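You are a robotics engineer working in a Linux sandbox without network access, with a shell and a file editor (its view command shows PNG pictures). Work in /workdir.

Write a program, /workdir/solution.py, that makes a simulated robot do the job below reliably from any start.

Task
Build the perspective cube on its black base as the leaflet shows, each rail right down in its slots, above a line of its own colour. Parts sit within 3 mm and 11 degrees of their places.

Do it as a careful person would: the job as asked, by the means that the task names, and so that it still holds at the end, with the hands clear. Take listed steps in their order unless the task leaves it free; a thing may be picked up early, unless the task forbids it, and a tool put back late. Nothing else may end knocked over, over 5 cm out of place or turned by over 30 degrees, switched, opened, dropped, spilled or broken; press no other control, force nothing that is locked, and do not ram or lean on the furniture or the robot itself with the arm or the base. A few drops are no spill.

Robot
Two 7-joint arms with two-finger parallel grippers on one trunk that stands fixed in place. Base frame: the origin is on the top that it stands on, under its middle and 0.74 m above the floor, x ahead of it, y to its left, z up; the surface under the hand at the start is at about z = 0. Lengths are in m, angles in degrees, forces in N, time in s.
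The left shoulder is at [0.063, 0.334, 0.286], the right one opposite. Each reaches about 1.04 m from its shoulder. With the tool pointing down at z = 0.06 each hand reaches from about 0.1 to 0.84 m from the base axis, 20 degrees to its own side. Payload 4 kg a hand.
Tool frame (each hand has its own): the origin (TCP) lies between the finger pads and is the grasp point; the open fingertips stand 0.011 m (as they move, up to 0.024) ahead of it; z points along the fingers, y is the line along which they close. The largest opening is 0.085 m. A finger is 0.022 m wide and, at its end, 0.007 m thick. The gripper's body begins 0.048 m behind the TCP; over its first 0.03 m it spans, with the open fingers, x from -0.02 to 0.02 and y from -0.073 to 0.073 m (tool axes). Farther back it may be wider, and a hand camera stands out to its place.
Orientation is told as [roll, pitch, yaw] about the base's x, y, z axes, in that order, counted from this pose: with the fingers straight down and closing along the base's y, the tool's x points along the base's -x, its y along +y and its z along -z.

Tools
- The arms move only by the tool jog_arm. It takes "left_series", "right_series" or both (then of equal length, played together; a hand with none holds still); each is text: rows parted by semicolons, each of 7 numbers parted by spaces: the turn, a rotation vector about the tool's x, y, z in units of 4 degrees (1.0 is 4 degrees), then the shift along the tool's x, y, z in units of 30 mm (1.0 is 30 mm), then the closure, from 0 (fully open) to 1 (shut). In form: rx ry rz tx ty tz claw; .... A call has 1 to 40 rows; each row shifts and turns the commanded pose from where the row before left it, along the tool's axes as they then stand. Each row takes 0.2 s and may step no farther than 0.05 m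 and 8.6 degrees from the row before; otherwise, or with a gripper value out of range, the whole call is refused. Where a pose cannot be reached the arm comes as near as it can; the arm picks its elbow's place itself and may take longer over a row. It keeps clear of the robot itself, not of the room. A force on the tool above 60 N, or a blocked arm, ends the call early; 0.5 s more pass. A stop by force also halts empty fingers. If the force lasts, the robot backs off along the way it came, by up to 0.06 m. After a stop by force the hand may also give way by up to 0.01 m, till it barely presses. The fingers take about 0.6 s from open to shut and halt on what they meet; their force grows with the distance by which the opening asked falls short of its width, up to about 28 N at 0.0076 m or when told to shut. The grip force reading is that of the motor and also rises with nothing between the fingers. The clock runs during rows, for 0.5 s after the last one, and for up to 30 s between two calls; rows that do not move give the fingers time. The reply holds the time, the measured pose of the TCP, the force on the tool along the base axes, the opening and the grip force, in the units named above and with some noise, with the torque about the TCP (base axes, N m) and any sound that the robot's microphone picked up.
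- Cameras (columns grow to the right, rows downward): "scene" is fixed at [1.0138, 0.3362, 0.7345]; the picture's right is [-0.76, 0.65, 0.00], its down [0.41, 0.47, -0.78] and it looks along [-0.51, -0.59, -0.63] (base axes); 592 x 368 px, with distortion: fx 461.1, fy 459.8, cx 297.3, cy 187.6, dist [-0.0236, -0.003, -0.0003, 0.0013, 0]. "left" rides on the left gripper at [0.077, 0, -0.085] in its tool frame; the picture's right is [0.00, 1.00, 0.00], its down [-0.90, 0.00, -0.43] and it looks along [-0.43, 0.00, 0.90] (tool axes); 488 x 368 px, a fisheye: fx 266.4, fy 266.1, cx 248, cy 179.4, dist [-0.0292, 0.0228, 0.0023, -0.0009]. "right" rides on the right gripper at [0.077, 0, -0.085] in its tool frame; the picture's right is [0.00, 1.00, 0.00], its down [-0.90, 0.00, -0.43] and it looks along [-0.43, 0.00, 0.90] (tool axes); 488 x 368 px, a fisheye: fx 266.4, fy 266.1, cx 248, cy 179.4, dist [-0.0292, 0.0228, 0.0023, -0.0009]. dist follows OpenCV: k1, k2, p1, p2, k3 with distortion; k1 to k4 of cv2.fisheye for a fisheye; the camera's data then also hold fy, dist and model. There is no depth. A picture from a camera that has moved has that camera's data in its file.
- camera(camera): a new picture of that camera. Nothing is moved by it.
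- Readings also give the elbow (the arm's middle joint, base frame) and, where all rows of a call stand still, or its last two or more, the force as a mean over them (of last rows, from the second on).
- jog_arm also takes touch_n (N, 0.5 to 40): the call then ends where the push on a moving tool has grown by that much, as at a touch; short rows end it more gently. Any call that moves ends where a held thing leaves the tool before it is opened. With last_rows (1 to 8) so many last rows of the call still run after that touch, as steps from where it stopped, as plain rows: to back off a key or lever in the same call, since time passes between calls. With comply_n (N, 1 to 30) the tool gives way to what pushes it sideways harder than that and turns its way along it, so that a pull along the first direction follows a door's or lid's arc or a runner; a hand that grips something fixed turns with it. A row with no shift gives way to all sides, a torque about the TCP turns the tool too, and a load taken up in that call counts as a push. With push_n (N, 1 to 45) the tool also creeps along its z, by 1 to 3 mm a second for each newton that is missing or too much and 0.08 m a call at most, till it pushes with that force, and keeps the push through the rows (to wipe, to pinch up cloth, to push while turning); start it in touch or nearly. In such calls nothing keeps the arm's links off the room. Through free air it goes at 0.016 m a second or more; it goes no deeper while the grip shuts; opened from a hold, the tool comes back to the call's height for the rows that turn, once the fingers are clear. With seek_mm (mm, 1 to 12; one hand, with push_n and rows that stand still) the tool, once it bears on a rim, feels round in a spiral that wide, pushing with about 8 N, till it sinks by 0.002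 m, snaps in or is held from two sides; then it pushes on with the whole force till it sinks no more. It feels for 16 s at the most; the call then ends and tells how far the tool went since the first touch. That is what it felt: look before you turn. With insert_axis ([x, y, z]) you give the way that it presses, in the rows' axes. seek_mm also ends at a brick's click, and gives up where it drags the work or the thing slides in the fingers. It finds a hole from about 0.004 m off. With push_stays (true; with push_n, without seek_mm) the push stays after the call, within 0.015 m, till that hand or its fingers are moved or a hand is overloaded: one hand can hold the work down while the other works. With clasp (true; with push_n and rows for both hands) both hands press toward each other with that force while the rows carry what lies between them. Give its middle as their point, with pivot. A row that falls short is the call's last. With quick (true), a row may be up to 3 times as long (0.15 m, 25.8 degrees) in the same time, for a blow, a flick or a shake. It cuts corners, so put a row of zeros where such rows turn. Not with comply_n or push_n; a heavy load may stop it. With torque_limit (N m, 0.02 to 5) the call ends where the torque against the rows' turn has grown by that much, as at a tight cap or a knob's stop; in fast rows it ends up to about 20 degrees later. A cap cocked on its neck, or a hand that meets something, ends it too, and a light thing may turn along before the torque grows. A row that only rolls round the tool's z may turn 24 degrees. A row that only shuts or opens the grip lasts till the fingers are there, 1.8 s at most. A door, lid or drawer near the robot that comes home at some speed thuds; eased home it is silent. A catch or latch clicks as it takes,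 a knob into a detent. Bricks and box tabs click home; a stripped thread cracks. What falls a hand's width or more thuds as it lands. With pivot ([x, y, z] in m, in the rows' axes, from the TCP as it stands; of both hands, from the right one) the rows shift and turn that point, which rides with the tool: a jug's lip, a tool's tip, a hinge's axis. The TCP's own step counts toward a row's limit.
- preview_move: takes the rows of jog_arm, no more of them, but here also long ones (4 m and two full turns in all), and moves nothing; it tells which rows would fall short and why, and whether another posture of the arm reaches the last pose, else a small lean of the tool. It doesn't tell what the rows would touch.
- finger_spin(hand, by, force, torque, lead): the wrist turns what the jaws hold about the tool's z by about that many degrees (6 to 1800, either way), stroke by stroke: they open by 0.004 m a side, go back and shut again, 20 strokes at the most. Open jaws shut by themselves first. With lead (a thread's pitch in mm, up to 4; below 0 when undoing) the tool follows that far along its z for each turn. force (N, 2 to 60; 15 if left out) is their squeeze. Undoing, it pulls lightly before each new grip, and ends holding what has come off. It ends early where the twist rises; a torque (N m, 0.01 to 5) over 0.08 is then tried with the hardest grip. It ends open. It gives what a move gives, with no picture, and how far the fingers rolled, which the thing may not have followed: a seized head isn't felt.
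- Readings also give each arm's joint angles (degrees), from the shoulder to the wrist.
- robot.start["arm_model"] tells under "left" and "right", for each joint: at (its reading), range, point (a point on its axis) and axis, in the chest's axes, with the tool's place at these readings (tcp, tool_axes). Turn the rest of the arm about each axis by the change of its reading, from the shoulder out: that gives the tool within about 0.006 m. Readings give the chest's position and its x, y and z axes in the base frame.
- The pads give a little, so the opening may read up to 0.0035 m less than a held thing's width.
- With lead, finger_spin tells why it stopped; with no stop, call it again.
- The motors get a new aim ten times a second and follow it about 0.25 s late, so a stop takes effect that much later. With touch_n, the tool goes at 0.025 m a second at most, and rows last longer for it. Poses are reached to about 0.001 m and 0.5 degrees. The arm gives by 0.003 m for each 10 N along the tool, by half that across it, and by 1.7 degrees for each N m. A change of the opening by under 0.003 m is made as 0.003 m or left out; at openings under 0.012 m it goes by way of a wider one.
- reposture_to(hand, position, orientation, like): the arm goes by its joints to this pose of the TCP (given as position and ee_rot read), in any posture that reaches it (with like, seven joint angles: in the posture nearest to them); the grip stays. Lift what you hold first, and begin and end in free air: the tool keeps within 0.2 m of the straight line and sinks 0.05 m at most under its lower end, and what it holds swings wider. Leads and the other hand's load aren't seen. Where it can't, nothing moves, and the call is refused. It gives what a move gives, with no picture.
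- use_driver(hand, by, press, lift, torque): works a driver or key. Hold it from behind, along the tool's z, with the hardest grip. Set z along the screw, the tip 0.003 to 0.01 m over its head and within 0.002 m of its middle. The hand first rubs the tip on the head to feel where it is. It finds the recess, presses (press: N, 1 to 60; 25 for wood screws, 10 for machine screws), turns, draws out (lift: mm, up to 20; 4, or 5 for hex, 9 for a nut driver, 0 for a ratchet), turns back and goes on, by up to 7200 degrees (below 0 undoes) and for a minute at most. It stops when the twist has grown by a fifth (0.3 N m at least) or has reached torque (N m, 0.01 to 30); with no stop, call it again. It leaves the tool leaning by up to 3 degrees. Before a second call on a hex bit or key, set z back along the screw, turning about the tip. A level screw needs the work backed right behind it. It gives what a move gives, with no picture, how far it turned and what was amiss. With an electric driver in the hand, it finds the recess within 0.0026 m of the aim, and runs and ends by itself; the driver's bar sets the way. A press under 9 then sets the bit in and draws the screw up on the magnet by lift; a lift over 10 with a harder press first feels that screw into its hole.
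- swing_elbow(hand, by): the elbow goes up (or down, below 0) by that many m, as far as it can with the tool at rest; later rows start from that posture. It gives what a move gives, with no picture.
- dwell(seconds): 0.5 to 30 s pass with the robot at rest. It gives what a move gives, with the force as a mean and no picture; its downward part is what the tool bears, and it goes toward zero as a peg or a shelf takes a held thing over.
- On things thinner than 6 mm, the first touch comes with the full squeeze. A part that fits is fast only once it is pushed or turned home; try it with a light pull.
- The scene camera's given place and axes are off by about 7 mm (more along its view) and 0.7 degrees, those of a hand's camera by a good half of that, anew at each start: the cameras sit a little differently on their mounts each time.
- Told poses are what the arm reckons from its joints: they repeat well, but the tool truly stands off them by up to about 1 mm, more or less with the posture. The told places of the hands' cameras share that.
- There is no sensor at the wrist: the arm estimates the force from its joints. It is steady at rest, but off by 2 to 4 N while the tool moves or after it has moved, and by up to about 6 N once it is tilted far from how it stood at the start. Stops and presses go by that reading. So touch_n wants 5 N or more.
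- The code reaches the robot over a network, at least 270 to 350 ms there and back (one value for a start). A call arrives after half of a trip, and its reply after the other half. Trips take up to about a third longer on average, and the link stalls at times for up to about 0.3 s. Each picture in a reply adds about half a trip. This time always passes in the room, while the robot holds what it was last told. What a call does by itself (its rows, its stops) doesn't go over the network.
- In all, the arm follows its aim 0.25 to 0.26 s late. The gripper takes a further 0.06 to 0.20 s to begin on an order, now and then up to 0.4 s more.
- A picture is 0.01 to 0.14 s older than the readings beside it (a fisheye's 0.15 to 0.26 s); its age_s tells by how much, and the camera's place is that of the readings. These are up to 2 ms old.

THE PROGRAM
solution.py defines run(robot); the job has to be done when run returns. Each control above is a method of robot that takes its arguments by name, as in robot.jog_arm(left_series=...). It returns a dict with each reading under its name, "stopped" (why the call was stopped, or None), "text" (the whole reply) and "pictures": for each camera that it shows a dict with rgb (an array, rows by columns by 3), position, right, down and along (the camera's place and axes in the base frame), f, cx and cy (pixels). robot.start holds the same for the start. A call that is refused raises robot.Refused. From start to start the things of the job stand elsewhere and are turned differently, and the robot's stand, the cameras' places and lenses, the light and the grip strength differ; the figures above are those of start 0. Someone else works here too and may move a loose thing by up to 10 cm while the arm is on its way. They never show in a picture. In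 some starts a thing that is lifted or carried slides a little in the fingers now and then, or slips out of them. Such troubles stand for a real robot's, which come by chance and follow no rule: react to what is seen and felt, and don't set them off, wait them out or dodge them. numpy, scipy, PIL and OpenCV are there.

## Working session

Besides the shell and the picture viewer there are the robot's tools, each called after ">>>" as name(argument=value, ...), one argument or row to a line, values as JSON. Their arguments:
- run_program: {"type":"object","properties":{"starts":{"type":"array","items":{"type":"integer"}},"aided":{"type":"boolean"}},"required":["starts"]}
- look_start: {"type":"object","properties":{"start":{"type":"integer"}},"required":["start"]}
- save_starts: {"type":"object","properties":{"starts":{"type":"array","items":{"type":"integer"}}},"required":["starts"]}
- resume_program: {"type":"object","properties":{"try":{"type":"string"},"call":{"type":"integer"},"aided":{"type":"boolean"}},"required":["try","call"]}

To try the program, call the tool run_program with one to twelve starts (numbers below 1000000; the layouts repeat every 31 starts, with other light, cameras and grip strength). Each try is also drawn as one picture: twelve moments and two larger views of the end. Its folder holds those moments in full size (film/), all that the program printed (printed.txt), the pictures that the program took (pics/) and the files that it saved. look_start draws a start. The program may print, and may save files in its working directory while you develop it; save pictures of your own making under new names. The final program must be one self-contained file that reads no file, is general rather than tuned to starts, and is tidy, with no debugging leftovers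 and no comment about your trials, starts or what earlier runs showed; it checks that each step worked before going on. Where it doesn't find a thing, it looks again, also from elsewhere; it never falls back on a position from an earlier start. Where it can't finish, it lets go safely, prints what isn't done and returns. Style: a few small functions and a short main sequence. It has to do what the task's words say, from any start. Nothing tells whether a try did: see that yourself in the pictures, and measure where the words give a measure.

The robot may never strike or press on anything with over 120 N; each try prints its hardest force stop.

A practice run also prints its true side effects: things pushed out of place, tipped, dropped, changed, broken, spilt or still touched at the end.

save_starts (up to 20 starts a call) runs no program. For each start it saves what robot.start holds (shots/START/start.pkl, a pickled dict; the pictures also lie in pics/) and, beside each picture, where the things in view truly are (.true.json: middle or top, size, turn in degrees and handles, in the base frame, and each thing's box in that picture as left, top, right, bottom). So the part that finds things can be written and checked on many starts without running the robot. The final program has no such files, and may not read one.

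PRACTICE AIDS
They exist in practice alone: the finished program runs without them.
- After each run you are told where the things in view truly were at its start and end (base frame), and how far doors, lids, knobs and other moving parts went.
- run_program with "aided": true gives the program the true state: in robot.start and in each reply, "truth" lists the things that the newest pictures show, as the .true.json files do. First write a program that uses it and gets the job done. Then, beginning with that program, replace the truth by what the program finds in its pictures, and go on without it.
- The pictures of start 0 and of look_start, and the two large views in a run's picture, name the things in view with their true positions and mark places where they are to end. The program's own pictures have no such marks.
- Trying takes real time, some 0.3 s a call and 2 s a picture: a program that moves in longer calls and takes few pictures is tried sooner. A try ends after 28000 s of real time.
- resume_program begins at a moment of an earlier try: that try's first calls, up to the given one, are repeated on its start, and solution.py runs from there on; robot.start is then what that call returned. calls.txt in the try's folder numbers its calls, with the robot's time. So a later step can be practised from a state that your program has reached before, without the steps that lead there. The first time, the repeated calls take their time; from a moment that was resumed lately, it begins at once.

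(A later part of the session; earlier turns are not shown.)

```bash
cd /workdir && cat src/70_job.py src/80_main.py src/90_debug.py dev.py sim.py
```

```text
# ---------------------------------------------------------------- picking and placing

def recheck(bench, part, view, spread):
    """A part as a close view shows it, sought around where it was last seen."""
    offsets = grid((-15, 15, 1), (-15, 15, 1), (0, 0, 1))
    others = [other for other in bench.parts if other is not part]
    guesses = [part] + best_guesses(part.kind, [part.pose], offsets, [view], others)
    return max((refit(guess, [view], others, spread) for guess in guesses), key=lambda fit: fit.quality)


def pick(bench, part, way, grip):
    hand, grip = bench.hand, way @ grip
    hand.opening = thickness(part.kind) + PLAY
    part.misses += 2
    bench.travel(part.pose @ grip @ shift(z=-HOVER))
    tilt = 0.3 if np.abs(part.pose[2, :3]).max() > 0.9999 else 3
    seen = recheck(bench, part, bench.look(), (4, 4, 1, tilt, tilt, 4))
    note("pick", show(seen), "was", show(part), against_truth(seen))  #DBG
    if seen.quality < 0.45:
        raise Setback("the %s part is no longer there" % part.kind)
    part.pose = seen.pose
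    hand.move(part.pose @ grip @ shift(z=0.008 - HOVER))
    if hand.feel(part.pose @ grip, 8) > 0.004:
        hand.move(part.pose @ grip @ shift(z=-HOVER))
        raise Setback("the fingers met something")
    hand.set_opening(0)
    bench.loose.remove(part)
    bench.held, bench.in_hand, bench.taken_from = part, inv(grip), part.pose
    check_hold(bench)
    hand.move(shift(z=0.035) @ hand.pose, pace=0.4)


def holding(bench):
    return bench.held and abs(bench.hand.width - thickness(bench.held.kind) + 0.001) < 0.004


def check_hold(bench):
    if not holding(bench):
        raise Setback("the %s part is not in the fingers" % bench.held.kind)


def measure_hold(bench, view):
    """Sees how the part sits in the fingers; it may have slid or swung between the pads."""
    part, tool = bench.held, view.tool
    part.pose = tool @ bench.in_hand
    pads = tool @ shift(z=0.015)
    swung = [pads @ turn(y=pitch) @ inv(pads) @ part.pose for pitch in range(-24, 25, 3)]
    offsets = grid((-16, 16, 1), (0, 0, 1), (-10, 16, 1)) @ tool[:3, :3].T
    fits = [refit(guess, [view], [], (2, 0.3, 2, 0.3, 2, 0.3), about=pads)
            for guess in [part] + best_guesses(part.kind, swung, offsets, [view], [])]
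    best = max(fits, key=lambda fit: fit.quality + 0.04 * (fit is fits[0]))
    note("hold q%.2f (%.2f) slid" % (best.quality, fits[0].quality), apply(inv(tool), best.centre) / MM - bench.in_hand[:3, 3] / MM, rotvec(inv(tool) @ best.pose @ inv(bench.in_hand)), against_truth(best))  #DBG
    if best.quality < 0.4:
        raise Setback("the %s part does not sit in the fingers as it should" % part.kind)
    part.pose, bench.in_hand = best.pose, inv(tool) @ best.pose


def measure_bearers(bench, seat, view):
    """Sees exactly where the parts are that the held part is to go on."""
    others = bench.parts + [bench.held]
    for part in [bearer.part for bearer, _ in seat.anchors] or [bench.base]:
        if part.kind == "blue":
            seen = refit(part, [view], others, (1, 1, 0.2, 1, 1, 2), about=shift(*apply(part.pose, (0, 0, -0.065))))
        else:
            seen = refit(part, [view], others, (1, 1, 0.2, 0.05, 0.05, 0.1 if part is bench.base else 2))
        note("bearer", show(seen), "moved", (seen.centre - part.centre) / MM, against_truth(seen))  #DBG
        if seen.quality > 0.4:
            part.pose = seen.pose


def lower(bench, seat, way):
    """Lowers the held part into a seat; returns how far above it the part has stopped."""
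    hand = bench.hand
    tool = seat.pose(bench.base) @ inv(bench.in_hand @ way)
    back = -unit(tool[:3, 0] * (1, 1, 0)) * (0.01 if len(seat.anchors) == 2 else 0.025)
    bench.travel(shift(*back[:2], seat.depth + 0.025) @ tool)
    check_hold(bench)
    view = bench.look()
    measure_hold(bench, view)
    measure_bearers(bench, seat, view)
    tool = seat.pose(bench.base) @ inv(bench.in_hand @ way)
    hand.move(shift(z=seat.depth + 0.012) @ tool, shift(z=seat.depth + 0.005) @ tool)
    hand.feel(shift(z=-0.006) @ tool, 12)
    check_hold(bench)
    note("short %.1f" % ((hand.pose[2, 3] - tool[2, 3]) / MM))  #DBG
    return hand.pose[2, 3] - tool[2, 3]


def release(bench):
    """Lets go of the held part, draws back and sees where it has come to rest."""
    hand, part = bench.hand, bench.held
    part.pose, bench.held = hand.pose @ bench.in_hand, None
    bench.loose.append(part)
    hand.set_opening(thickness(part.kind) + 2 * PLAY)
    hand.move(shift(z=HOVER) @ hand.pose, pace=0.6)
    seen = recheck(bench, part, bench.look(), (2, 2, 2, 1, 1, 3))
    note("placed", show(seen), "moved", (seen.centre - part.centre) / MM, against_truth(seen))  #DBG
    part.pose, part.quality = seen.pose, seen.quality
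    return part


def fill(bench, seat):
    """Brings a part into a seat and checks that it sits there."""
    choice = choose(bench, seat.kind, seat.pose(bench.base), ALIKE[seat.kind])
    if not choice:
        raise Setback("no %s part lies so that it can be put in" % seat.kind)
    pick(bench, *choice)
    for _ in range(3):
        short = lower(bench, seat, choice[1])
        if short < 0.003:
            break
        bench.hand.move(shift(z=max(seat.depth + 0.012 - short, 0.005)) @ bench.hand.pose, pace=0.3)
    else:
        raise Setback("it does not go in")
    part = release(bench)
    if part.quality > 0.45:
        seat.accept(part, bench.base)
    if not seat.part:
        raise Setback("it is not seen in its place")
    bench.loose.remove(part)


def free_hand(bench):
    """Puts back what the hand still holds, where it was taken from."""
    if holding(bench):
        lower(bench, Seat("", bench.held.kind, inv(bench.base.pose) @ bench.taken_from), turn())
        release(bench)
    elif bench.held:
        bench.held = None
        bench.hand.set_opening(max(bench.hand.width + PLAY, 0.03))


# ---------------------------------------------------------------- the job

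def build(bench):
    """Fills the seats in order, and looks over the whole at the end."""
    for seat in bench.seats:
        if not seat.part:
            note("=====", seat.name)  #DBG
            fill(bench, seat)


def run(robot):
    left, bench = Hand(robot, "left"), Bench(robot)
    left.move(left.from_polar(15, 0.36, 0.4, 60))
    for attempt in range(6):
        try:
            free_hand(bench)
            survey(bench, 0.32 + 0.02 * (attempt % 3))
            if all(seat.part for seat in bench.seats):
                break
            build(bench)
        except (Setback, robot.Refused) as setback:
            print("Setback:", setback)
            note("SETBACK", setback)  #DBG
    print("Not done:", ", ".join(seat.name for seat in bench.seats if not seat.part) or "nothing")


import pickle, traceback
np.set_printoptions(precision=2, suppress=True, linewidth=200)
LOG, TRUTH, LINES = [], [], []
NAME = {"block": "corner block", "red": "red rail", "green": "green rail"}


def note(*a):
    LINES.append(" ".join(map(str, a)))


def show(p):
    return "%s %s yaw %.1f tilt %.1f q%.2f" % (p.kind, np.round(p.centre / MM, 1), np.degrees(np.arctan2(p.pose[1, 0], p.pose[0, 0])), angle(np.abs(p.pose[2, 2])), p.quality)


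def against_truth(p):
    ts = [t for t in TRUTH if t["name"] == NAME.get(p.kind)]
    if not ts:
        return ""
    t = min(ts, key=lambda t: norm(p.centre - t["centre"]))
    m = 360 if p.kind == "block" else 180
    return "TRUTH err %s yaw %.1f tilt %s" % (np.round((p.centre - t["centre"]) / MM, 1), (np.degrees(np.arctan2(p.pose[1, 0], p.pose[0, 0])) - t["yaw"] + m / 2) % m - m / 2, t["tilt"])


def keep(bench, picture):
    pk = lambda ps: [(p.kind, p.pose.copy()) for p in ps if p is not None]
    LOG.append(dict(lens={k: v for k, v in picture.items() if k != "rgb"}, call=Spy.calls, tool=bench.hand.pose.copy(), mount=bench.mount.copy(), width=bench.hand.width, base=pk([bench.base]), built=pk(bench.built), loose=pk(bench.loose), leaflet=pk(bench.standing), held=bench.held and (bench.held.kind, bench.in_hand.copy()), truth=list(TRUTH)))
    note("look", len(LOG) - 1)


class Spy:
    calls = 0

    def __init__(self, robot):
        self.robot, self.start, self.Refused = robot, robot.start, robot.Refused

    def __getattr__(self, name):
        def call(**k):
            r = getattr(self.robot, name)(**k)
            Spy.calls += 1
            if name == "camera" and r.get("truth") is not None:
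                TRUTH[:] = r["truth"]
            for word in ("thud", "click", "crack", "left the", "leaves", "slid", "slip"):
                if word in r.get("text", ""):
                    note("HEARD", [l for l in r["text"].split("\n") if word in l][0][:200])
            return r
        return call


real_run = run


def run(robot):
    try:
        real_run(Spy(robot))
    except Exception:
        note(traceback.format_exc())
        print(traceback.format_exc()[-600:])
    finally:
        open("notes.txt", "w").write("\n".join(LINES))
        pickle.dump(LOG, open("log.pkl", "wb"))
import glob,pickle,time,sys
exec(''.join(open(f).read() for f in sorted(glob.glob('/workdir/src/[0-8]*.py'))))
np.set_printoptions(precision=2,suppress=True,linewidth=170)
TOLD=shift(.0764,.0001,-.0849); TOLD[:3,:3]=[[0,-.90255,-.43058],[1,0,0],[0,-.43058,.90255]]
def draw_boxes(im,view,pose,boxes,z=1,col=(0,255,255)):
    for c in boxes:
        for e in box_edges(c):
            q=apply(inv(view.camera)@pose,np.linspace(*e,12)); q=q[q[:,2]>0.005]
            if len(q)>1: cv2.polylines(im,[((view.project(q)+.5)*z*16-8).astype(np.int32)],False,col,1,cv2.LINE_AA,4)
def bgr(view,z=1): return cv2.resize(view.lens['rgb'][...,::-1].copy(),None,fx=z,fy=z,interpolation=cv2.INTER_CUBIC)
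def tile(ims,cols,name='v/a.png'):
    ims=list(ims); h=max(i.shape[0] for i in ims); w=max(i.shape[1] for i in ims)
    ims=[cv2.copyMakeBorder(i,0,h-i.shape[0],0,w-i.shape[1],0) for i in ims]
    while len(ims)%cols: ims.append(ims[0]*0)
    cv2.imwrite(name,np.vstack([np.hstack(ims[k:k+cols]) for k in range(0,len(ims),cols)]))
def note(*a): pass
def lean(a): return angle(a[2])
NAME={'block':'corner block','red':'red rail','green':'green rail'}
def show(p): return "%s %s yaw %.1f tilt %.1f q%.2f" % (p.kind, np.round(p.centre / MM, 1), np.degrees(np.arctan2(p.pose[1, 0], p.pose[0, 0])), angle(np.abs(p.pose[2, 2])), p.quality)
def against_truth(p): return ''
class Run:
    def __init__(s,d):
        s.d=sorted(glob.glob(f'/workdir/runs/{d}*'))[0]; s.log=pickle.load(open(s.d+'/log.pkl','rb'))
        s.files=sorted(glob.glob(s.d+'/pics/*_right.png'),key=lambda f:int(f.split('/')[-1].split('_')[0]))[-len(s.log):]
        s.notes=open(s.d+'/notes.txt').read().split('\n'); s.mount=s.log[-1]['mount']
    def view(s,i):
        e=s.log[i]; return View(dict(e['lens'],rgb=cv2.imread(s.files[i])[...,::-1].copy()),e['tool'],s.mount.copy(),e['width'])
    def after(s,i):
        k=s.notes.index('look %d'%i); return s.notes[k+1] if k+1<len(s.notes) else ''
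    def parts(s,i,*keys): return [Part(*p) for k in (keys or ('base','built','loose','leaflet')) for p in s.log[i][k]]
    def bench(s,i):
        class R: start=pickle.load(open('/workdir/shots/3/start.pkl','rb'))
        b=Bench(R); b.mount=s.mount; b.base=s.parts(i,'base')[0]; [seat.accept(p,b.base) for p in s.parts(i,'built') for seat in b.seats]; b.loose=s.parts(i,'loose'); b.standing=s.parts(i,'leaflet'); b.hand.pose=s.log[i]['tool']; return b
def draw_part(im,view,part,others=(),z=1,col=(255,255,0)):
    _,px,_=view.outline(part,others,inv(view.camera)@part.pose)
    for p in (px+.5)*z-.5: cv2.circle(im,(int(round(p[0]*16)),int(round(p[1]*16))),12,col,-1,cv2.LINE_AA,4)
# offline planning check on all layouts, with true places and an ideal arm
exec(open('dev.py').read())
import json
notes=[]
def note(*a): notes.append(' '.join(map(str,a)))
def layout(s):
    T={}
    for f in glob.glob(f'shots/{s}/pics/*.true.json'):
        for t in json.load(open(f))['things']: T[tuple(t['centre'])]=t
    T=list(T.values()); K={v:k for k,v in NAME.items()}
    class R: start=pickle.load(open(f'shots/{s}/start.pkl','rb'))
    b=Bench(R); G=[t for t in T if t['name']=='green rail']
    bx=max(t['centre'][0] for t in G)-.155; by=np.median([t['centre'][1] for t in G])-.235
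    b.base=Part('base',shift(bx,by,.027))
    b.loose=[Part(K[t['name']],shift(*t['centre'])@turn(z=t['yaw'])) for t in T]+[Part('blue',shift(bx-.095,by+y,.092)) for y in(-.27,-.19,.19,.27)]
    b.standing=find_racks([p for p in b.loose if p.kind=='blue'])+[Part('leaflet',shift(bx-.285,by-.31,.129)@turn(y=-31))]
    b.spots=[b.base.centre]+[np.r_[p.centre[:2],TRAY_TOP] for p in b.loose if p.kind in('red','green')]
    b.hand.pose=b.hand.from_polar(0,.35,.32)
    return b
def step(b,seat):
    h=b.hand; tg=seat.pose(b.base); c=choose(b,seat.kind,tg,ALIKE[seat.kind])
    if not c: return 'NOGRIP'
    part,way,grip=c; h.opening=h.width=thickness(seat.kind)+PLAY
    try:
        r=b.route(h.pose,part.pose@way@grip@shift(z=-HOVER)); h.pose=shift(z=.035)@part.pose@way@grip
        b.loose.remove(part); b.held=part; b.in_hand=inv(way@grip); h.opening=0; h.width=thickness(seat.kind)
        tool=tg@grip; back=-unit(tool[:3,0]*(1,1,0))*(0.01 if len(seat.anchors)==2 else .025)
        r2=b.route(h.pose,shift(*back[:2],seat.depth+.025)@tool)
    except Setback as e:
        return 'NOWAY'+str(bool(b.held))
    finally:
        if part in b.loose: b.loose.remove(part)
        b.held=None; part.pose=tg; seat.part=part; h.pose=shift(z=HOVER)@tg@grip
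    n=notes[-1].split(); return '%s/%s'%(n[n.index('cost')+1],n[n.index('pitch')+1])
if __name__=='__main__':
  for s in map(int,sys.argv[1:]):
    b=layout(s); t=time.time(); out=[]
    for seat in b.seats:
        r=step(b,seat); out.append(r)
        if r=='NOGRIP': break
    print(s,'x%.2f'%b.base.centre[0],' '.join(out),'%.0fs'%(time.time()-t),flush=True)
```

View /workdir/start0/pics/000_scene.png

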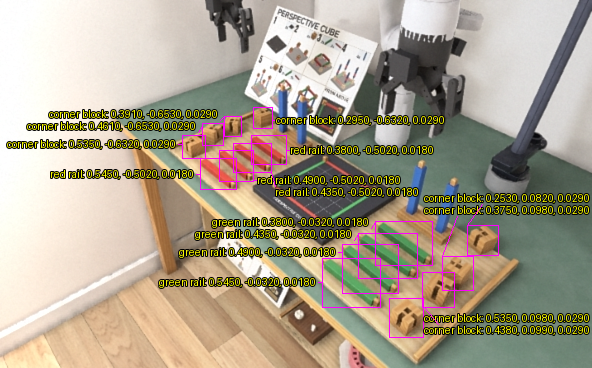

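```bash
cd /workdir && ls runs && cat rep.sh && grep -v "^look\|^found\|^again" runs/010_start26/notes.txt | sed -n 1,60p | cut -c1-220
```

```text
003_start0
004_start0
005_start1
006_start10
006_start12
006_start13
006_start15
006_start19
006_start26
006_start27
006_start29
006_start3
006_start30
006_start5
006_start7
007_start3
008_start3
009_start3
010_start1
010_start15
010_start26
010_start7
#!/bin/bash
# rep.sh run from to : filtered notes
sed -n "/===== $2/,/===== $3/p" runs/$1*/notes.txt | grep -v "^jog" | cut -c1-${4:-190}
jog 18 {} off [-0.6  -0.22  0.3 ] [-0.   0.1  0.1] w 85.1 F [1.9, -1.9, -1.3] J [  4   7  23  83  -3  91 124] None
jog 21 {} off [ 0.27 -0.06 -0.1 ] [-0.1 -0.   0.1] w 85.1 F [-0.9, -0.7, 2.2] J [-37   7  31  98  -3  76   5] None
jog 3 {} off [ 0.36 -0.01 -0.3 ] [-0.1 -0.   0.1] w 85.1 F [-0.9, -0.7, 2.2] J [-37   7  31  98  -3  76   5] None
jog 8 {} off [-1.06 -0.72 -0.4 ] [ 0.1  0.3 -0.3] w 85.1 F [-1.1, -1.2, -0.7] J [-19   6  16  98  -2  76   3] None
jog 8 {} off [ 0.2 -0.4 -0.8] [0.2 0.  0.1] w 85.1 F [0.0, -3.1, 0.0] J [-1  6  0 98  0 76  1] None
jog 8 {} off [-0.69  0.13  1.2 ] [-0.  -0.2 -0.1] w 85.1 F [0.1, -1.7, -0.7] J [ 17   6 -16  98   2  76  -1] None
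jog 8 {} off [-0.66 -0.04  1.7 ] [-0.3  0.3 -0.1] w 85.1 F [0.6, -1.5, -0.6] J [ 36   7 -32  98   4  76  -4] None
jog 8 {} off [ 0.12 -0.18 -0.08] [-0.37  0.   -0.2 ] w 85.1 F [-1.7, -1.0, -0.3] J [ 38  24 -27  78  12  74  -9] None
jog 9 {} off [ 0.5   0.09 -0.64] [ 0.  0. -0.] w 85.1 F [-1.2, 0.2, -1.1] J [ 20  23 -18  77   8  73  -6] None
jog 9 {} off [ 0.44 -0.36 -0.75] [ 0.04  0.1  -0.3 ] w 85.1 F [-0.7, 0.6, 0.8] J [ 0 22 -8 77  3 73 -2] None
jog 9 {} off [-0.58 -0.06 -1.7 ] [-0.1  0.4  0. ] w 85.1 F [-0.6, 1.5, 0.0] J [-19  22   2  77  -1  73   2] None
jog 9 {} off [-0.55  0.33 -0.38] [-0.33  0.2   0.2 ] w 85.1 F [0.1, 0.6, 0.6] J [-37  22  12  77  -5  73   4] None
jog 14 {} off [ 0.96  0.71 -0.1 ] [-0.   0.  -0.3] w 85.1 F [0.4, -3.0, -1.0] J [  15    6   10  102   -1   72 -124] None
jog 13 {} off [-0.97 -0.03 -0.29] [ 0.16 -0.1   0.19] w 85.1 F [-1.4, -2.6, 0.7] J [ -6  22   1 114 -15  59 -34] None
jog 10 {} off [ 0.05  0.53 -0.13] [-0.04 -0.2  -0.3 ] w 85.1 F [-1.3, -0.4, -0.1] J [ -3  24  -7 121   4  42  -6] None
jog 10 {} off [ 0.85 -0.28  0.07] [-0.24 -0.1   0.19] w 85.1 F [-1.1, -0.5, -1.7] J [ -1  24 -15 112  19  61  24] None
jog 13 {} off [-0.02 -0.12 -0.5 ] [-0.3 -0.1 -0. ] w 85.1 F [-1.3, -0.8, -0.5] J [-30  13 -35 111   9  58 112] None
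base base [ 389.5 -317.2   27. ] yaw 0.0 tilt 0.0 q0.76 mount [-0.62  1.91 -1.64]
===== bottom block 1
chose block [ 357.  -703.9   28.9] yaw 135.2 tilt 0.0 q0.62 cost 1.9 pitch -0 yaw -90 tips [-0. -0. -1.]
jog 41 {} off [-0.18 -0.68  0.22] [-0.2  -0.3  -0.19] w 49.9 F [-0.2, -0.6, 0.5] J [-35  36  26  96 -20  52 -66] None
pick block [ 357.8 -703.9   28.7] yaw 135.2 tilt 0.1 q0.65 was block [ 357.  -703.9   28.9] yaw 135.2 tilt 0.0 q0.62 TRUTH err [-0.2  0.1 -0.3] yaw 0.2 tilt 0
jog 4 {} off [ 0.01 -0.16  0.24] [ 0.14  0.1  -0.16] w 49.9 F [-0.4, -0.7, 0.8] J [-35  37  26  98 -20  50 -66] None
jog 18 {'touch_n': 8} off [ 0.2  -0.1   0.24] [ 0.14  0.1  -0.16] w 49.9 F [-1.8, -0.1, 1.0] J [-37  43  23 100 -23  42 -63] None
jog 3 {} off [ 0.   -0.14 -0.3 ] [ 0.1 -0.  -0. ] w 40.0 F [-1.8, -0.1, 1.2] J [-37  42  23 100 -23  42 -63] None
jog 6 {} off [-0.07 -0.35  0.  ] [-0.1  0.   0. ] w 40.0 F [-0.2, 0.0, -2.6] J [-35  39  25  99 -21  47 -64] None
jog 41 {} off [ 0.39  1.77 -0.4 ] [0.19 0.21 0.31] w 40.0 F [-0.8, -1.3, 0.9] J [-34  16 -15 135   8  30 103] None
hold q0.66 (0.66) slid [-0.16 -0.11 -0.14] [-0.11 -0.35  0.01] TRUTH err [-0.3  0.   0.4] yaw 0.6 tilt 0
bearer base [ 389.4 -317.    27.1] yaw 0.0 tilt 0.0 q0.86 moved [-0.07  0.19  0.04] 
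jog 6 {} off [-0.13 -0.52 -0.2 ] [ 0.08 -0.14 -0.07] w 40.0 F [-0.6, -0.4, 0.5] J [-28  19 -14 138  10  24  96] None
jog 9 {'touch_n': 12} off [-0.19  0.77 -6.  ] [-0.02 -0.04  0.03] w 40.0 F [-1.9, -1.4, 0.9] J [-26  23 -11 139  13  19  94] stopped in row 9 (right hand): the force on the tool changed by as much as was asked; the comma
short -0.0
jog 3 {} off [-0.   0.1 -0. ] [ 0.  -0.  -0.1] w 60.0 F [-1.6, -1.2, 0.1] J [-26  23 -11 139  13  19  94] None
jog 6 {} off [ 0.3 -0.5  0.4] [-0. -0.  0.] w 60.0 F [-1.0, -1.6, -2.5] J [-32  11 -18 134   6  35 100] None
placed block [ 305.  -402.1   47.5] yaw 0.1 tilt 0.2 q0.67 moved [-0.25  0.14  0.44] TRUTH err [ 0.  -0.1  0.5] yaw 0.1 tilt 0
===== bottom block 2
chose block [ 454.1 -682.    28.9] yaw 4.8 tilt 0.0 q0.66 cost 0.8 pitch -0 yaw -90 tips [-0.  0. -1.]
jog 18 {} off [ 0.89 -0.68 -0.6 ] [ 0.1  0.5 -0. ] w 49.9 F [-0.8, -1.6, 0.6] J [-38  40   7  86  -6  55  52] None
pick block [ 454.3 -681.6   28.1] yaw 4.8 tilt 0.2 q0.69 was block [ 454.1 -682.    28.9] yaw 4.8 tilt 0.0 q0.66 TRUTH err [-0.7  0.4 -0.9] yaw -0.2 tilt 0
jog 4 {} off [-0.34  1.    0.2 ] [-0.25  0.3  -0.03] w 49.9 F [-0.8, -2.1, 0.5] J [-38  41   7  86  -6  53  52] None
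jog 18 {'touch_n': 8} off [-0.49 -0.89 -0.79] [ 0.15 -0.   -0.03] w 49.9 F [-0.5, -1.1, 0.7] J [-38  46   7  88  -7  46  52] None
jog 3 {} off [ 0.44 -0.46  1.1 ] [-0.3 -0.3  0. ] w 0.0 F [-0.8, -1.1, 0.3] J [-37  46   7  88  -6  46  52] None
SETBACK the block part is not in the fingers
jog 3 {} off [ 0.1   0.01 -0.1 ] [-0.  0. -0.] w 29.9 F [-0.8, -1.1, 0.3] J [-37  46   7  88  -6  46  52] None
jog 22 {} off [ 2.39  1.09 -0.9 ] [ 0.3 -0.3 -0.3] w 29.9 F [0.0, -1.5, -0.6] J [-44   7  24  94  -3  81   5] None
jog 3 {} off [-0.18 -0.5   0.1 ] [-0.2 -0.2  0.2] w 29.9 F [-0.8, -1.6, -0.1] J [-43   6  24  94  -2  80   3] None
jog 3 {} off [-0.21  0.26 -0.3 ] [-0.1 -0.   0.1] w 85.1 F [-0.7, -0.7, -0.5] J [-43   6  24  94  -2  80   4] None
jog 8 {} off [-0.36  0.02  0.3 ] [-0.   0.4  0.1] w 85.1 F [-1.5, -2.6, -0.1] J [-25   5   9  95  -1  79   2] None
jog 8 {} off [-0.3 -0.4  0.2] [-0.3 -0.3 -0.5] w 85.1 F [-1.1, -1.3, -0.6] J [-6  6 -6 94  1 80  0] None
jog 8 {} off [1.27 0.76 0.4 ] [-0.   0.1  0.4] w 85.1 F [-1.3, -1.5, -1.3] J [ 12   6 -22  94   2  80  -2] None
jog 8 {} off [-1.32 -1.17  0.8 ] [-0.4  0.4 -0.4] w 85.1 F [0.9, -1.3, -0.7] J [ 31   7 -37  95   4  79  -4] None
jog 8 {} off [0.35 1.18 0.55] [-0.11 -0.3   0.1 ] w 85.1 F [-1.3, -0.9, -0.9] J [ 36  24 -32  74  14  78 -10] None
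jog 9 {} off [ 0.31 -0.46 -0.16] [ 0.16  0.1  -0.4 ] w 85.1 F [-1.2, 0.4, -0.5] J [ 16  23 -23  74  10  77  -7] None
jog 9 {} off [-0.93  0.6  -1.14] [-0.01  0.2   0.1 ] w 85.1 F [-0.8, 1.3, -1.6] J [ -3  22 -13  74   5  76  -3] None
jog 9 {} off [-0.   -0.33 -0.4 ] [-0.3  0.3  0. ] w 85.1 F [-0.8, 0.0, -0.7] J [-24  22  -5  74   2  76  -1] None
jog 9 {} off [-0.46 -0.16  0.54] [-0.04 -0.1   0.3 ] w 85.1 F [-0.5, 0.7, -0.3] J [-42  22   5  74  -2  77   2] None
===== bottom block 2
chose block [ 382.2 -661.2   28. ] yaw 4.0 tilt 0.0 q0.69 cost 0.8 pitch -0 yaw -180 tips [ 0.  0. -1.]
jog 17 {} off [ 1.09 -0.26  0.01] [ 0.5  0.2 -0.2] w 50.4 F [-0.8, -0.9, 0.9] J [-39  33  10 100  -8  47 -32] None
pick block [ 383.1 -660.8   28. ] yaw 3.6 tilt 0.1 q0.72 was block [ 382.2 -661.2   28. ] yaw 4.0 tilt 0.0 q0.69 TRUTH err [ 0.1  0.2 -1. ] yaw -0.4 tilt 0
```

```bash
cd /workdir && for r in 010_start1 010_start26 010_start7 010_start15; do echo "#### $r"; awk '/=====/{p=($0~/rail/)} p' runs/$r/notes.txt | grep "^=====\|^chose\|^hold\|^bearer\|^short\|^placed\|SETBACK" | sed -e 's/^chose.*pitch/chose pitch/' -e 's/^bearer block \[[^]]*\]/bearer/' -e 's/^placed [a-z]* \[[^]]*\]/placed/' | cut -c1-130 | head -${N:-62}; done | head -130
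```

```text
#### 010_start1
===== bottom green rail 1
chose pitch -0 yaw -180 tips [-0.  0. -6.]
hold q0.63 (0.63) slid [-0.08 -0.31 -0.99] [-0.02  0.25 -0.03] TRUTH err [-0.9 -0.3 -0.4] yaw 0.3 tilt 0
bearer yaw -0.2 tilt 0.0 q0.41 moved [-0.24  0.    0.01] TRUTH err [-0.3  0.1 -0.2] yaw -0.2 tilt 0
bearer yaw 89.8 tilt 0.0 q0.83 moved [-0.06 -0.26  0.02] TRUTH err [-0.4  0.4 -0.3] yaw -0.2 tilt 0
short -0.8
placed yaw 0.2 tilt 0.4 q0.86 moved [ 0.01 -0.37  0.23] TRUTH err [-0.2  0.3 -0.7] yaw 0.2 tilt 0
===== bottom green rail 2
chose pitch -0 yaw 180 tips [ 0. -0. -6.]
hold q0.64 (0.64) slid [ 0.73 -0.22 -0.01] [-0.01  0.53 -0.08] TRUTH err [-0.2 -0.1 -0.3] yaw -0.0 tilt 0
bearer yaw 179.9 tilt 0.0 q0.81 moved [ 0.21 -0.23 -0.03] TRUTH err [-0.1 -0.2 -0.1] yaw -0.1 tilt 0
bearer yaw -89.7 tilt 0.0 q0.28 moved [ 0.14  0.   -0.01] TRUTH err [ 0.1  0.4 -0.2] yaw 0.3 tilt 0
short 13.0
hold q0.68 (0.31) slid [-0.37 -0.02 -0.26] [-0.   12.95  0.09] TRUTH err [-0.6  0.8 -1.8] yaw -0.3 tilt 12
bearer yaw -180.0 tilt 0.0 q0.81 moved [ 0.25  0.09 -0.  ] TRUTH err [ 0.1 -0.1 -0.1] yaw 0.0 tilt 0
bearer yaw -90.2 tilt 0.0 q0.35 moved [-0.88  0.    0.05] TRUTH err [-0.9  0.4 -0.1] yaw -0.2 tilt 0
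short 12.2
hold q0.61 (0.16) slid [-1.55 -0.13 -1.3 ] [ 0.04 11.63  0.25] TRUTH err [-0.7  0.5 -1. ] yaw -0.4 tilt 12
bearer yaw 180.0 tilt 0.0 q0.73 moved [ 0.    0.05 -0.02] TRUTH err [ 0.1 -0.1 -0.1] yaw -0.0 tilt 0
bearer yaw -89.7 tilt 0.0 q0.29 moved [-0.12  0.24  0.01] TRUTH err [-0.2  0.6 -0.2] yaw 0.3 tilt 0
short 13.6
SETBACK it does not go in
hold q0.59 (0.20) slid [-1.36  0.15  0.53] [-0.1  12.04 -0.22] TRUTH err [ 0.2 -1.1 -1.1] yaw -0.1 tilt 12
bearer base [ 340.  -266.7   26.8] yaw -0.0 tilt 0.0 q0.74 moved [ 0.26  0.04 -0.02] 
short 6.3
placed yaw 87.6 tilt 0.5 q0.53 moved [ 0.21  0.19 -6.5 ] TRUTH err [-0.2 -1.9 -1.8] yaw -0.4 tilt 0
===== bottom green rail 2
chose pitch -0 yaw 180 tips [ 0. -0. -6.]
hold q0.65 (0.65) slid [ 1.18 -0.37 -0.95] [-0.05  0.18  0.03] TRUTH err [-0.3  0.7 -1.2] yaw 0.4 tilt 0
bearer yaw 179.8 tilt 0.0 q0.82 moved [ 0.19 -0.16  0.01] TRUTH err [ 0.4 -0.2 -0.2] yaw -0.2 tilt 0
bearer yaw -90.6 tilt 0.0 q0.39 moved [-0.11  0.    0.01] TRUTH err [-0.5  0.5 -0.2] yaw -0.6 tilt 0
short -1.0
placed yaw 179.9 tilt 0.1 q0.85 moved [-0.16  0.07  0.41] TRUTH err [-0.1  0.5 -0.8] yaw -0.1 tilt 0
===== bottom red rail 1
chose pitch -0 yaw 90 tips [ 0. -0. -6.]
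hold q0.69 (0.69) slid [ 0.4  -0.47  0.13] [-0.08 -0.96  0.02] TRUTH err [ 0.9  0.7 -0.6] yaw -0.0 tilt 0
bearer yaw 90.1 tilt 0.0 q0.77 moved [ 0.59 -0.11  0.05] TRUTH err [ 0.2  0.4 -0.1] yaw 0.1 tilt 0
bearer yaw 179.9 tilt 0.0 q0.41 moved [0.   0.35 0.02] TRUTH err [ 0.4  0.1 -0.2] yaw -0.1 tilt 0
short 12.3
hold q0.69 (0.38) slid [-0.83  0.05 -1.04] [-0.04 11.04  0.09] TRUTH err [ 0.3  0.5 -1.4] yaw -0.1 tilt 12
bearer yaw 89.9 tilt 0.0 q0.79 moved [-0.16  0.25  0.  ] TRUTH err [ 0.1  0.7 -0.1] yaw -0.1 tilt 0
bearer yaw 179.6 tilt 0.0 q0.44 moved [-0.09  0.41  0.02] TRUTH err [ 0.3  0.5 -0.1] yaw -0.4 tilt 0
short -1.5
placed yaw -89.8 tilt 0.5 q0.85 moved [ 0.03 -0.05  0.84] TRUTH err [ 0.6  0.6 -0.8] yaw 0.2 tilt 0
===== bottom red rail 2
chose pitch -10 yaw -90 tips [-14.28   0.    -4.09]
hold q0.63 (0.63) slid [-0.51 -0.23  0.73] [ 0.02  0.14 -0.  ] TRUTH err [-0.4 -1.1 -1.4] yaw -0.1 tilt 0
bearer yaw -90.7 tilt 0.0 q0.80 moved [-0.06 -0.48 -0.02] TRUTH err [-0.4  0.  -0.2] yaw 0.3 tilt 0
bearer yaw -0.1 tilt 0.0 q0.38 moved [ 0.    0.21 -0.01] TRUTH err [-0.1  0.3 -0.2] yaw -0.1 tilt 0
short 15.6
hold q0.61 (0.25) slid [ 0.5  -0.03  1.46] [-0.01 12.4   0.05] TRUTH err [ 0.1 -0.8 -0.5] yaw -0.1 tilt 12
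bearer yaw -90.6 tilt 0.0 q0.80 moved [-0.14  0.24  0.06] TRUTH err [-0.5  0.3 -0.2] yaw 0.4 tilt 0
bearer yaw -0.2 tilt 0.0 q0.43 moved [-0.   -0.02 -0.  ] TRUTH err [-0.1  0.  -0.2] yaw 0.8 tilt 0
short -1.1
placed yaw -89.7 tilt 0.1 q0.87 moved [0.52 0.03 0.38] TRUTH err [ 0.2 -1.2 -0.8] yaw 0.3 tilt 0
===== top green rail 1
chose pitch -0 yaw -180 tips [-0.  0. -6.]
hold q0.62 (0.62) slid [-0.12 -0.46 -0.84] [-0.08  0.33  0.1 ] TRUTH err [-0.7 -0.1 -1.1] yaw -0.0 tilt 1
bearer yaw -0.3 tilt 0.0 q0.30 moved [ 0.14 -0.   -0.01] TRUTH err [ 0.2  0.2 -0.2] yaw -0.3 tilt 0
bearer yaw 90.3 tilt 0.0 q0.80 moved [ 0.05 -0.14  0.01] TRUTH err [-0.4 -0.2 -0.2] yaw 0.3 tilt 0
short -1.2
placed yaw -179.6 tilt 0.4 q0.85 moved [-0.93 -0.3   0.16] TRUTH err [-0.1  0.5 -1.2] yaw 0.4 tilt 0
#### 010_start26
===== bottom green rail 1
chose pitch -0 yaw -180 tips [-0.  0. -6.]
hold q0.61 (0.61) slid [ 0.66 -0.2  -1.27] [-0.09  0.69 -0.11] TRUTH err [-0.1 -0.2  0.1] yaw -0.3 tilt 1
bearer yaw 0.1 tilt 0.0 q0.39 moved [ 0.01 -0.   -0.  ] TRUTH err [-0.2 -0.3  0.1] yaw 0.1 tilt 0
bearer yaw 90.2 tilt 0.0 q0.66 moved [-0.5  -0.11  0.03] TRUTH err [-0.5  0.1  0. ] yaw 0.2 tilt 0
short 13.1
hold q0.61 (0.37) slid [-0.34  0.06  0.16] [-0.02 13.16  0.23] TRUTH err [ 0.2  0.3 -1.5] yaw -0.2 tilt 12
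bearer yaw -0.6 tilt 0.0 q0.47 moved [-0.34  0.    0.01] TRUTH err [-0.5 -0.3  0.1] yaw -0.6 tilt 0
bearer yaw 90.0 tilt 0.0 q0.76 moved [0.17 0.16 0.04] TRUTH err [-0.3  0.2  0.1] yaw 0.0 tilt 0
short -1.9
placed yaw -179.7 tilt 0.5 q0.83 moved [ 0.02 -0.02  2.08] TRUTH err [ 0.3 -0.   0.1] yaw 0.3 tilt 0
===== bottom green rail 2
chose pitch -0 yaw -180 tips [ 0. -0. -6.]
hold q0.62 (0.62) slid [ 0.63 -0.09 -1.01] [-0.06  0.89 -0.06] TRUTH err [-0.5  0.4  0.2] yaw 0.1 tilt 0
bearer yaw -179.9 tilt 0.0 q0.62 moved [-0.07  0.33  0.01] TRUTH err [-0.7  0.5  0.2] yaw 0.1 tilt 0
bearer yaw -90.5 tilt 0.0 q0.36 moved [-0.06  0.23  0.  ] TRUTH err [-0.5 -0.1  0.1] yaw -0.5 tilt 0
short -0.0
placed yaw 0.5 tilt 0.2 q0.86 moved [1.53 0.12 0.99] TRUTH err [1.1 0.1 1. ] yaw 0.5 tilt 0
===== bottom red rail 1
chose pitch -0 yaw -90 tips [-0.  0. -6.]
hold q0.60 (0.60) slid [ 0.67  0.02 -0.23] [-0.    0.05 -0.03] TRUTH err [ 0.1 -1.  -0.7] yaw 0.0 tilt 1
bearer yaw 89.7 tilt 0.0 q0.40 moved [ 0.14  0.44 -0.02] TRUTH err [-0.2  0.7  0. ] yaw -0.3 tilt 0
bearer yaw 179.5 tilt 0.0 q0.70 moved [ 0.11 -0.57  0.05] TRUTH err [-0.6 -0.1  0.2] yaw -0.5 tilt 0
short -0.6
placed yaw 90.0 tilt 0.3 q0.85 moved [-0.06  1.43  1.51] TRUTH err [0.1 1.3 0.8] yaw -0.0 tilt 0
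===== bottom red rail 2
chose pitch -0 yaw 90 tips [-0.  0. -6.]
hold q0.64 (0.64) slid [ 0.32 -0.23 -0.91] [-0.06  0.1  -0.  ] TRUTH err [ 0.4  0.3 -0.7] yaw 0.2 tilt 0
bearer yaw -90.8 tilt 0.0 q0.43 moved [-0.   -0.21 -0.01] TRUTH err [-0.4  0.4  0.1] yaw -0.8 tilt 0
bearer yaw -0.1 tilt 0.0 q0.58 moved [0.09 0.41 0.07] TRUTH err [-0.4  0.1  0.2] yaw -0.1 tilt 0
short -0.8
placed yaw -89.8 tilt 0.7 q0.78 moved [-0.23 -0.4   1.6 ] TRUTH err [-0.5  0.4  0.9] yaw 0.2 tilt 0
===== top green rail 1
chose pitch -0 yaw -180 tips [-0.  0. -6.]
hold q0.60 (0.60) slid [ 0.86 -0.05 -0.68] [ 0.    0.26 -0.15] TRUTH err [-0.5 -0.4  0. ] yaw 0.2 tilt 0
bearer yaw -0.4 tilt 0.0 q0.36 moved [ 0.22  0.17 -0.01] TRUTH err [-0.3  0.3  0.1] yaw -0.4 tilt 0
bearer yaw 90.3 tilt 0.0 q0.62 moved [ 0.39  0.08 -0.  ] TRUTH err [ 0.5  0.4 -0. ] yaw 0.3 tilt 0
short -0.5
placed yaw 180.0 tilt 0.5 q0.79 moved [-0.46 -0.29  0.12] TRUTH err [ 0.1 -0.2 -0.3] yaw -0.0 tilt 0
===== top green rail 2
chose pitch -0 yaw -180 tips [ 0. -0. -6.]
hold q0.60 (0.60) slid [ 0.53 -0.14 -1.77] [-0.01  0.84  0.02] TRUTH err [-0.6 -0.2  0. ] yaw 0.1 tilt 0
bearer yaw -179.5 tilt 0.0 q0.58 moved [-0.76 -0.23  0.05] TRUTH err [-0.4  0.2 -0. ] yaw 0.5 tilt 0
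bearer yaw -90.3 tilt 0.0 q0.42 moved [-0.35  0.42  0.02] TRUTH err [-0.5  0.3  0.1] yaw -0.3 tilt 0
short 0.2
placed yaw 0.1 tilt 0.7 q0.79 moved [0.52 0.49 0.48] TRUTH err [0.3 0.6 0.7] yaw 0.1 tilt 0
===== top red rail 1
chose pitch -0 yaw -90 tips [-0.  0. -6.]
hold q0.61 (0.61) slid [ 0.5   0.02 -1.01] [-0.02  0.4   0.05] TRUTH err [-0.3 -0.2 -0.7] yaw 0.2 tilt 0
bearer yaw 90.6 tilt 0.0 q0.40 moved [-0.    0.18 -0.01] TRUTH err [-0.5  0.6 -0.1] yaw 0.6 tilt 0
bearer yaw -179.6 tilt 0.0 q0.67 moved [ 0.78 -0.27  0.  ] TRUTH err [ 0.4 -0.1 -0. ] yaw 0.4 tilt 0
short -1.1
placed yaw 89.9 tilt 0.5 q0.72 moved [ 0.11 -1.36  0.69] TRUTH err [ 0.3 -0.6 -0.4] yaw -0.1 tilt 0
===== top red rail 2
chose pitch -0 yaw 90 tips [-0.  0. -6.]
hold q0.60 (0.60) slid [ 0.98 -0.02 -1.38] [-0.01  0.8  -0.  ] TRUTH err [ 0.4  0.5 -0.1] yaw -0.3 tilt 1
bearer yaw -90.1 tilt 0.0 q0.40 moved [-0.   -0.15 -0.01] TRUTH err [-0.5  0.1  0.1] yaw -0.1 tilt 0
bearer yaw 0.2 tilt 0.0 q0.70 moved [0.55 0.4  0.02] TRUTH err [0.1 0.6 0.2] yaw 0.2 tilt 0
short -0.5
placed yaw -89.3 tilt 0.4 q0.79 moved [-0.19 -0.82  1.28] TRUTH err [0.2 0.1 0.9] yaw -0.3 tilt 0
#### 010_start7
===== bottom green rail 1
chose pitch -0 yaw 180 tips [15. -0. -6.]
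hold q0.66 (0.66) slid [ 0.6  -0.25  0.85] [ 0.02  2.09 -0.16] TRUTH err [ 0.7  0.3 -2. ] yaw -0.4 tilt 0
bearer yaw 0.3 tilt 0.0 q0.33 moved [ 0.3   0.   -0.02] TRUTH err [ 0.7  1.  -0.1] yaw 0.3 tilt 0
bearer yaw 90.0 tilt 0.0 q0.64 moved [-0.54  0.09  0.11] TRUTH err [1.  0.8 0. ] yaw -0.0 tilt 0
```

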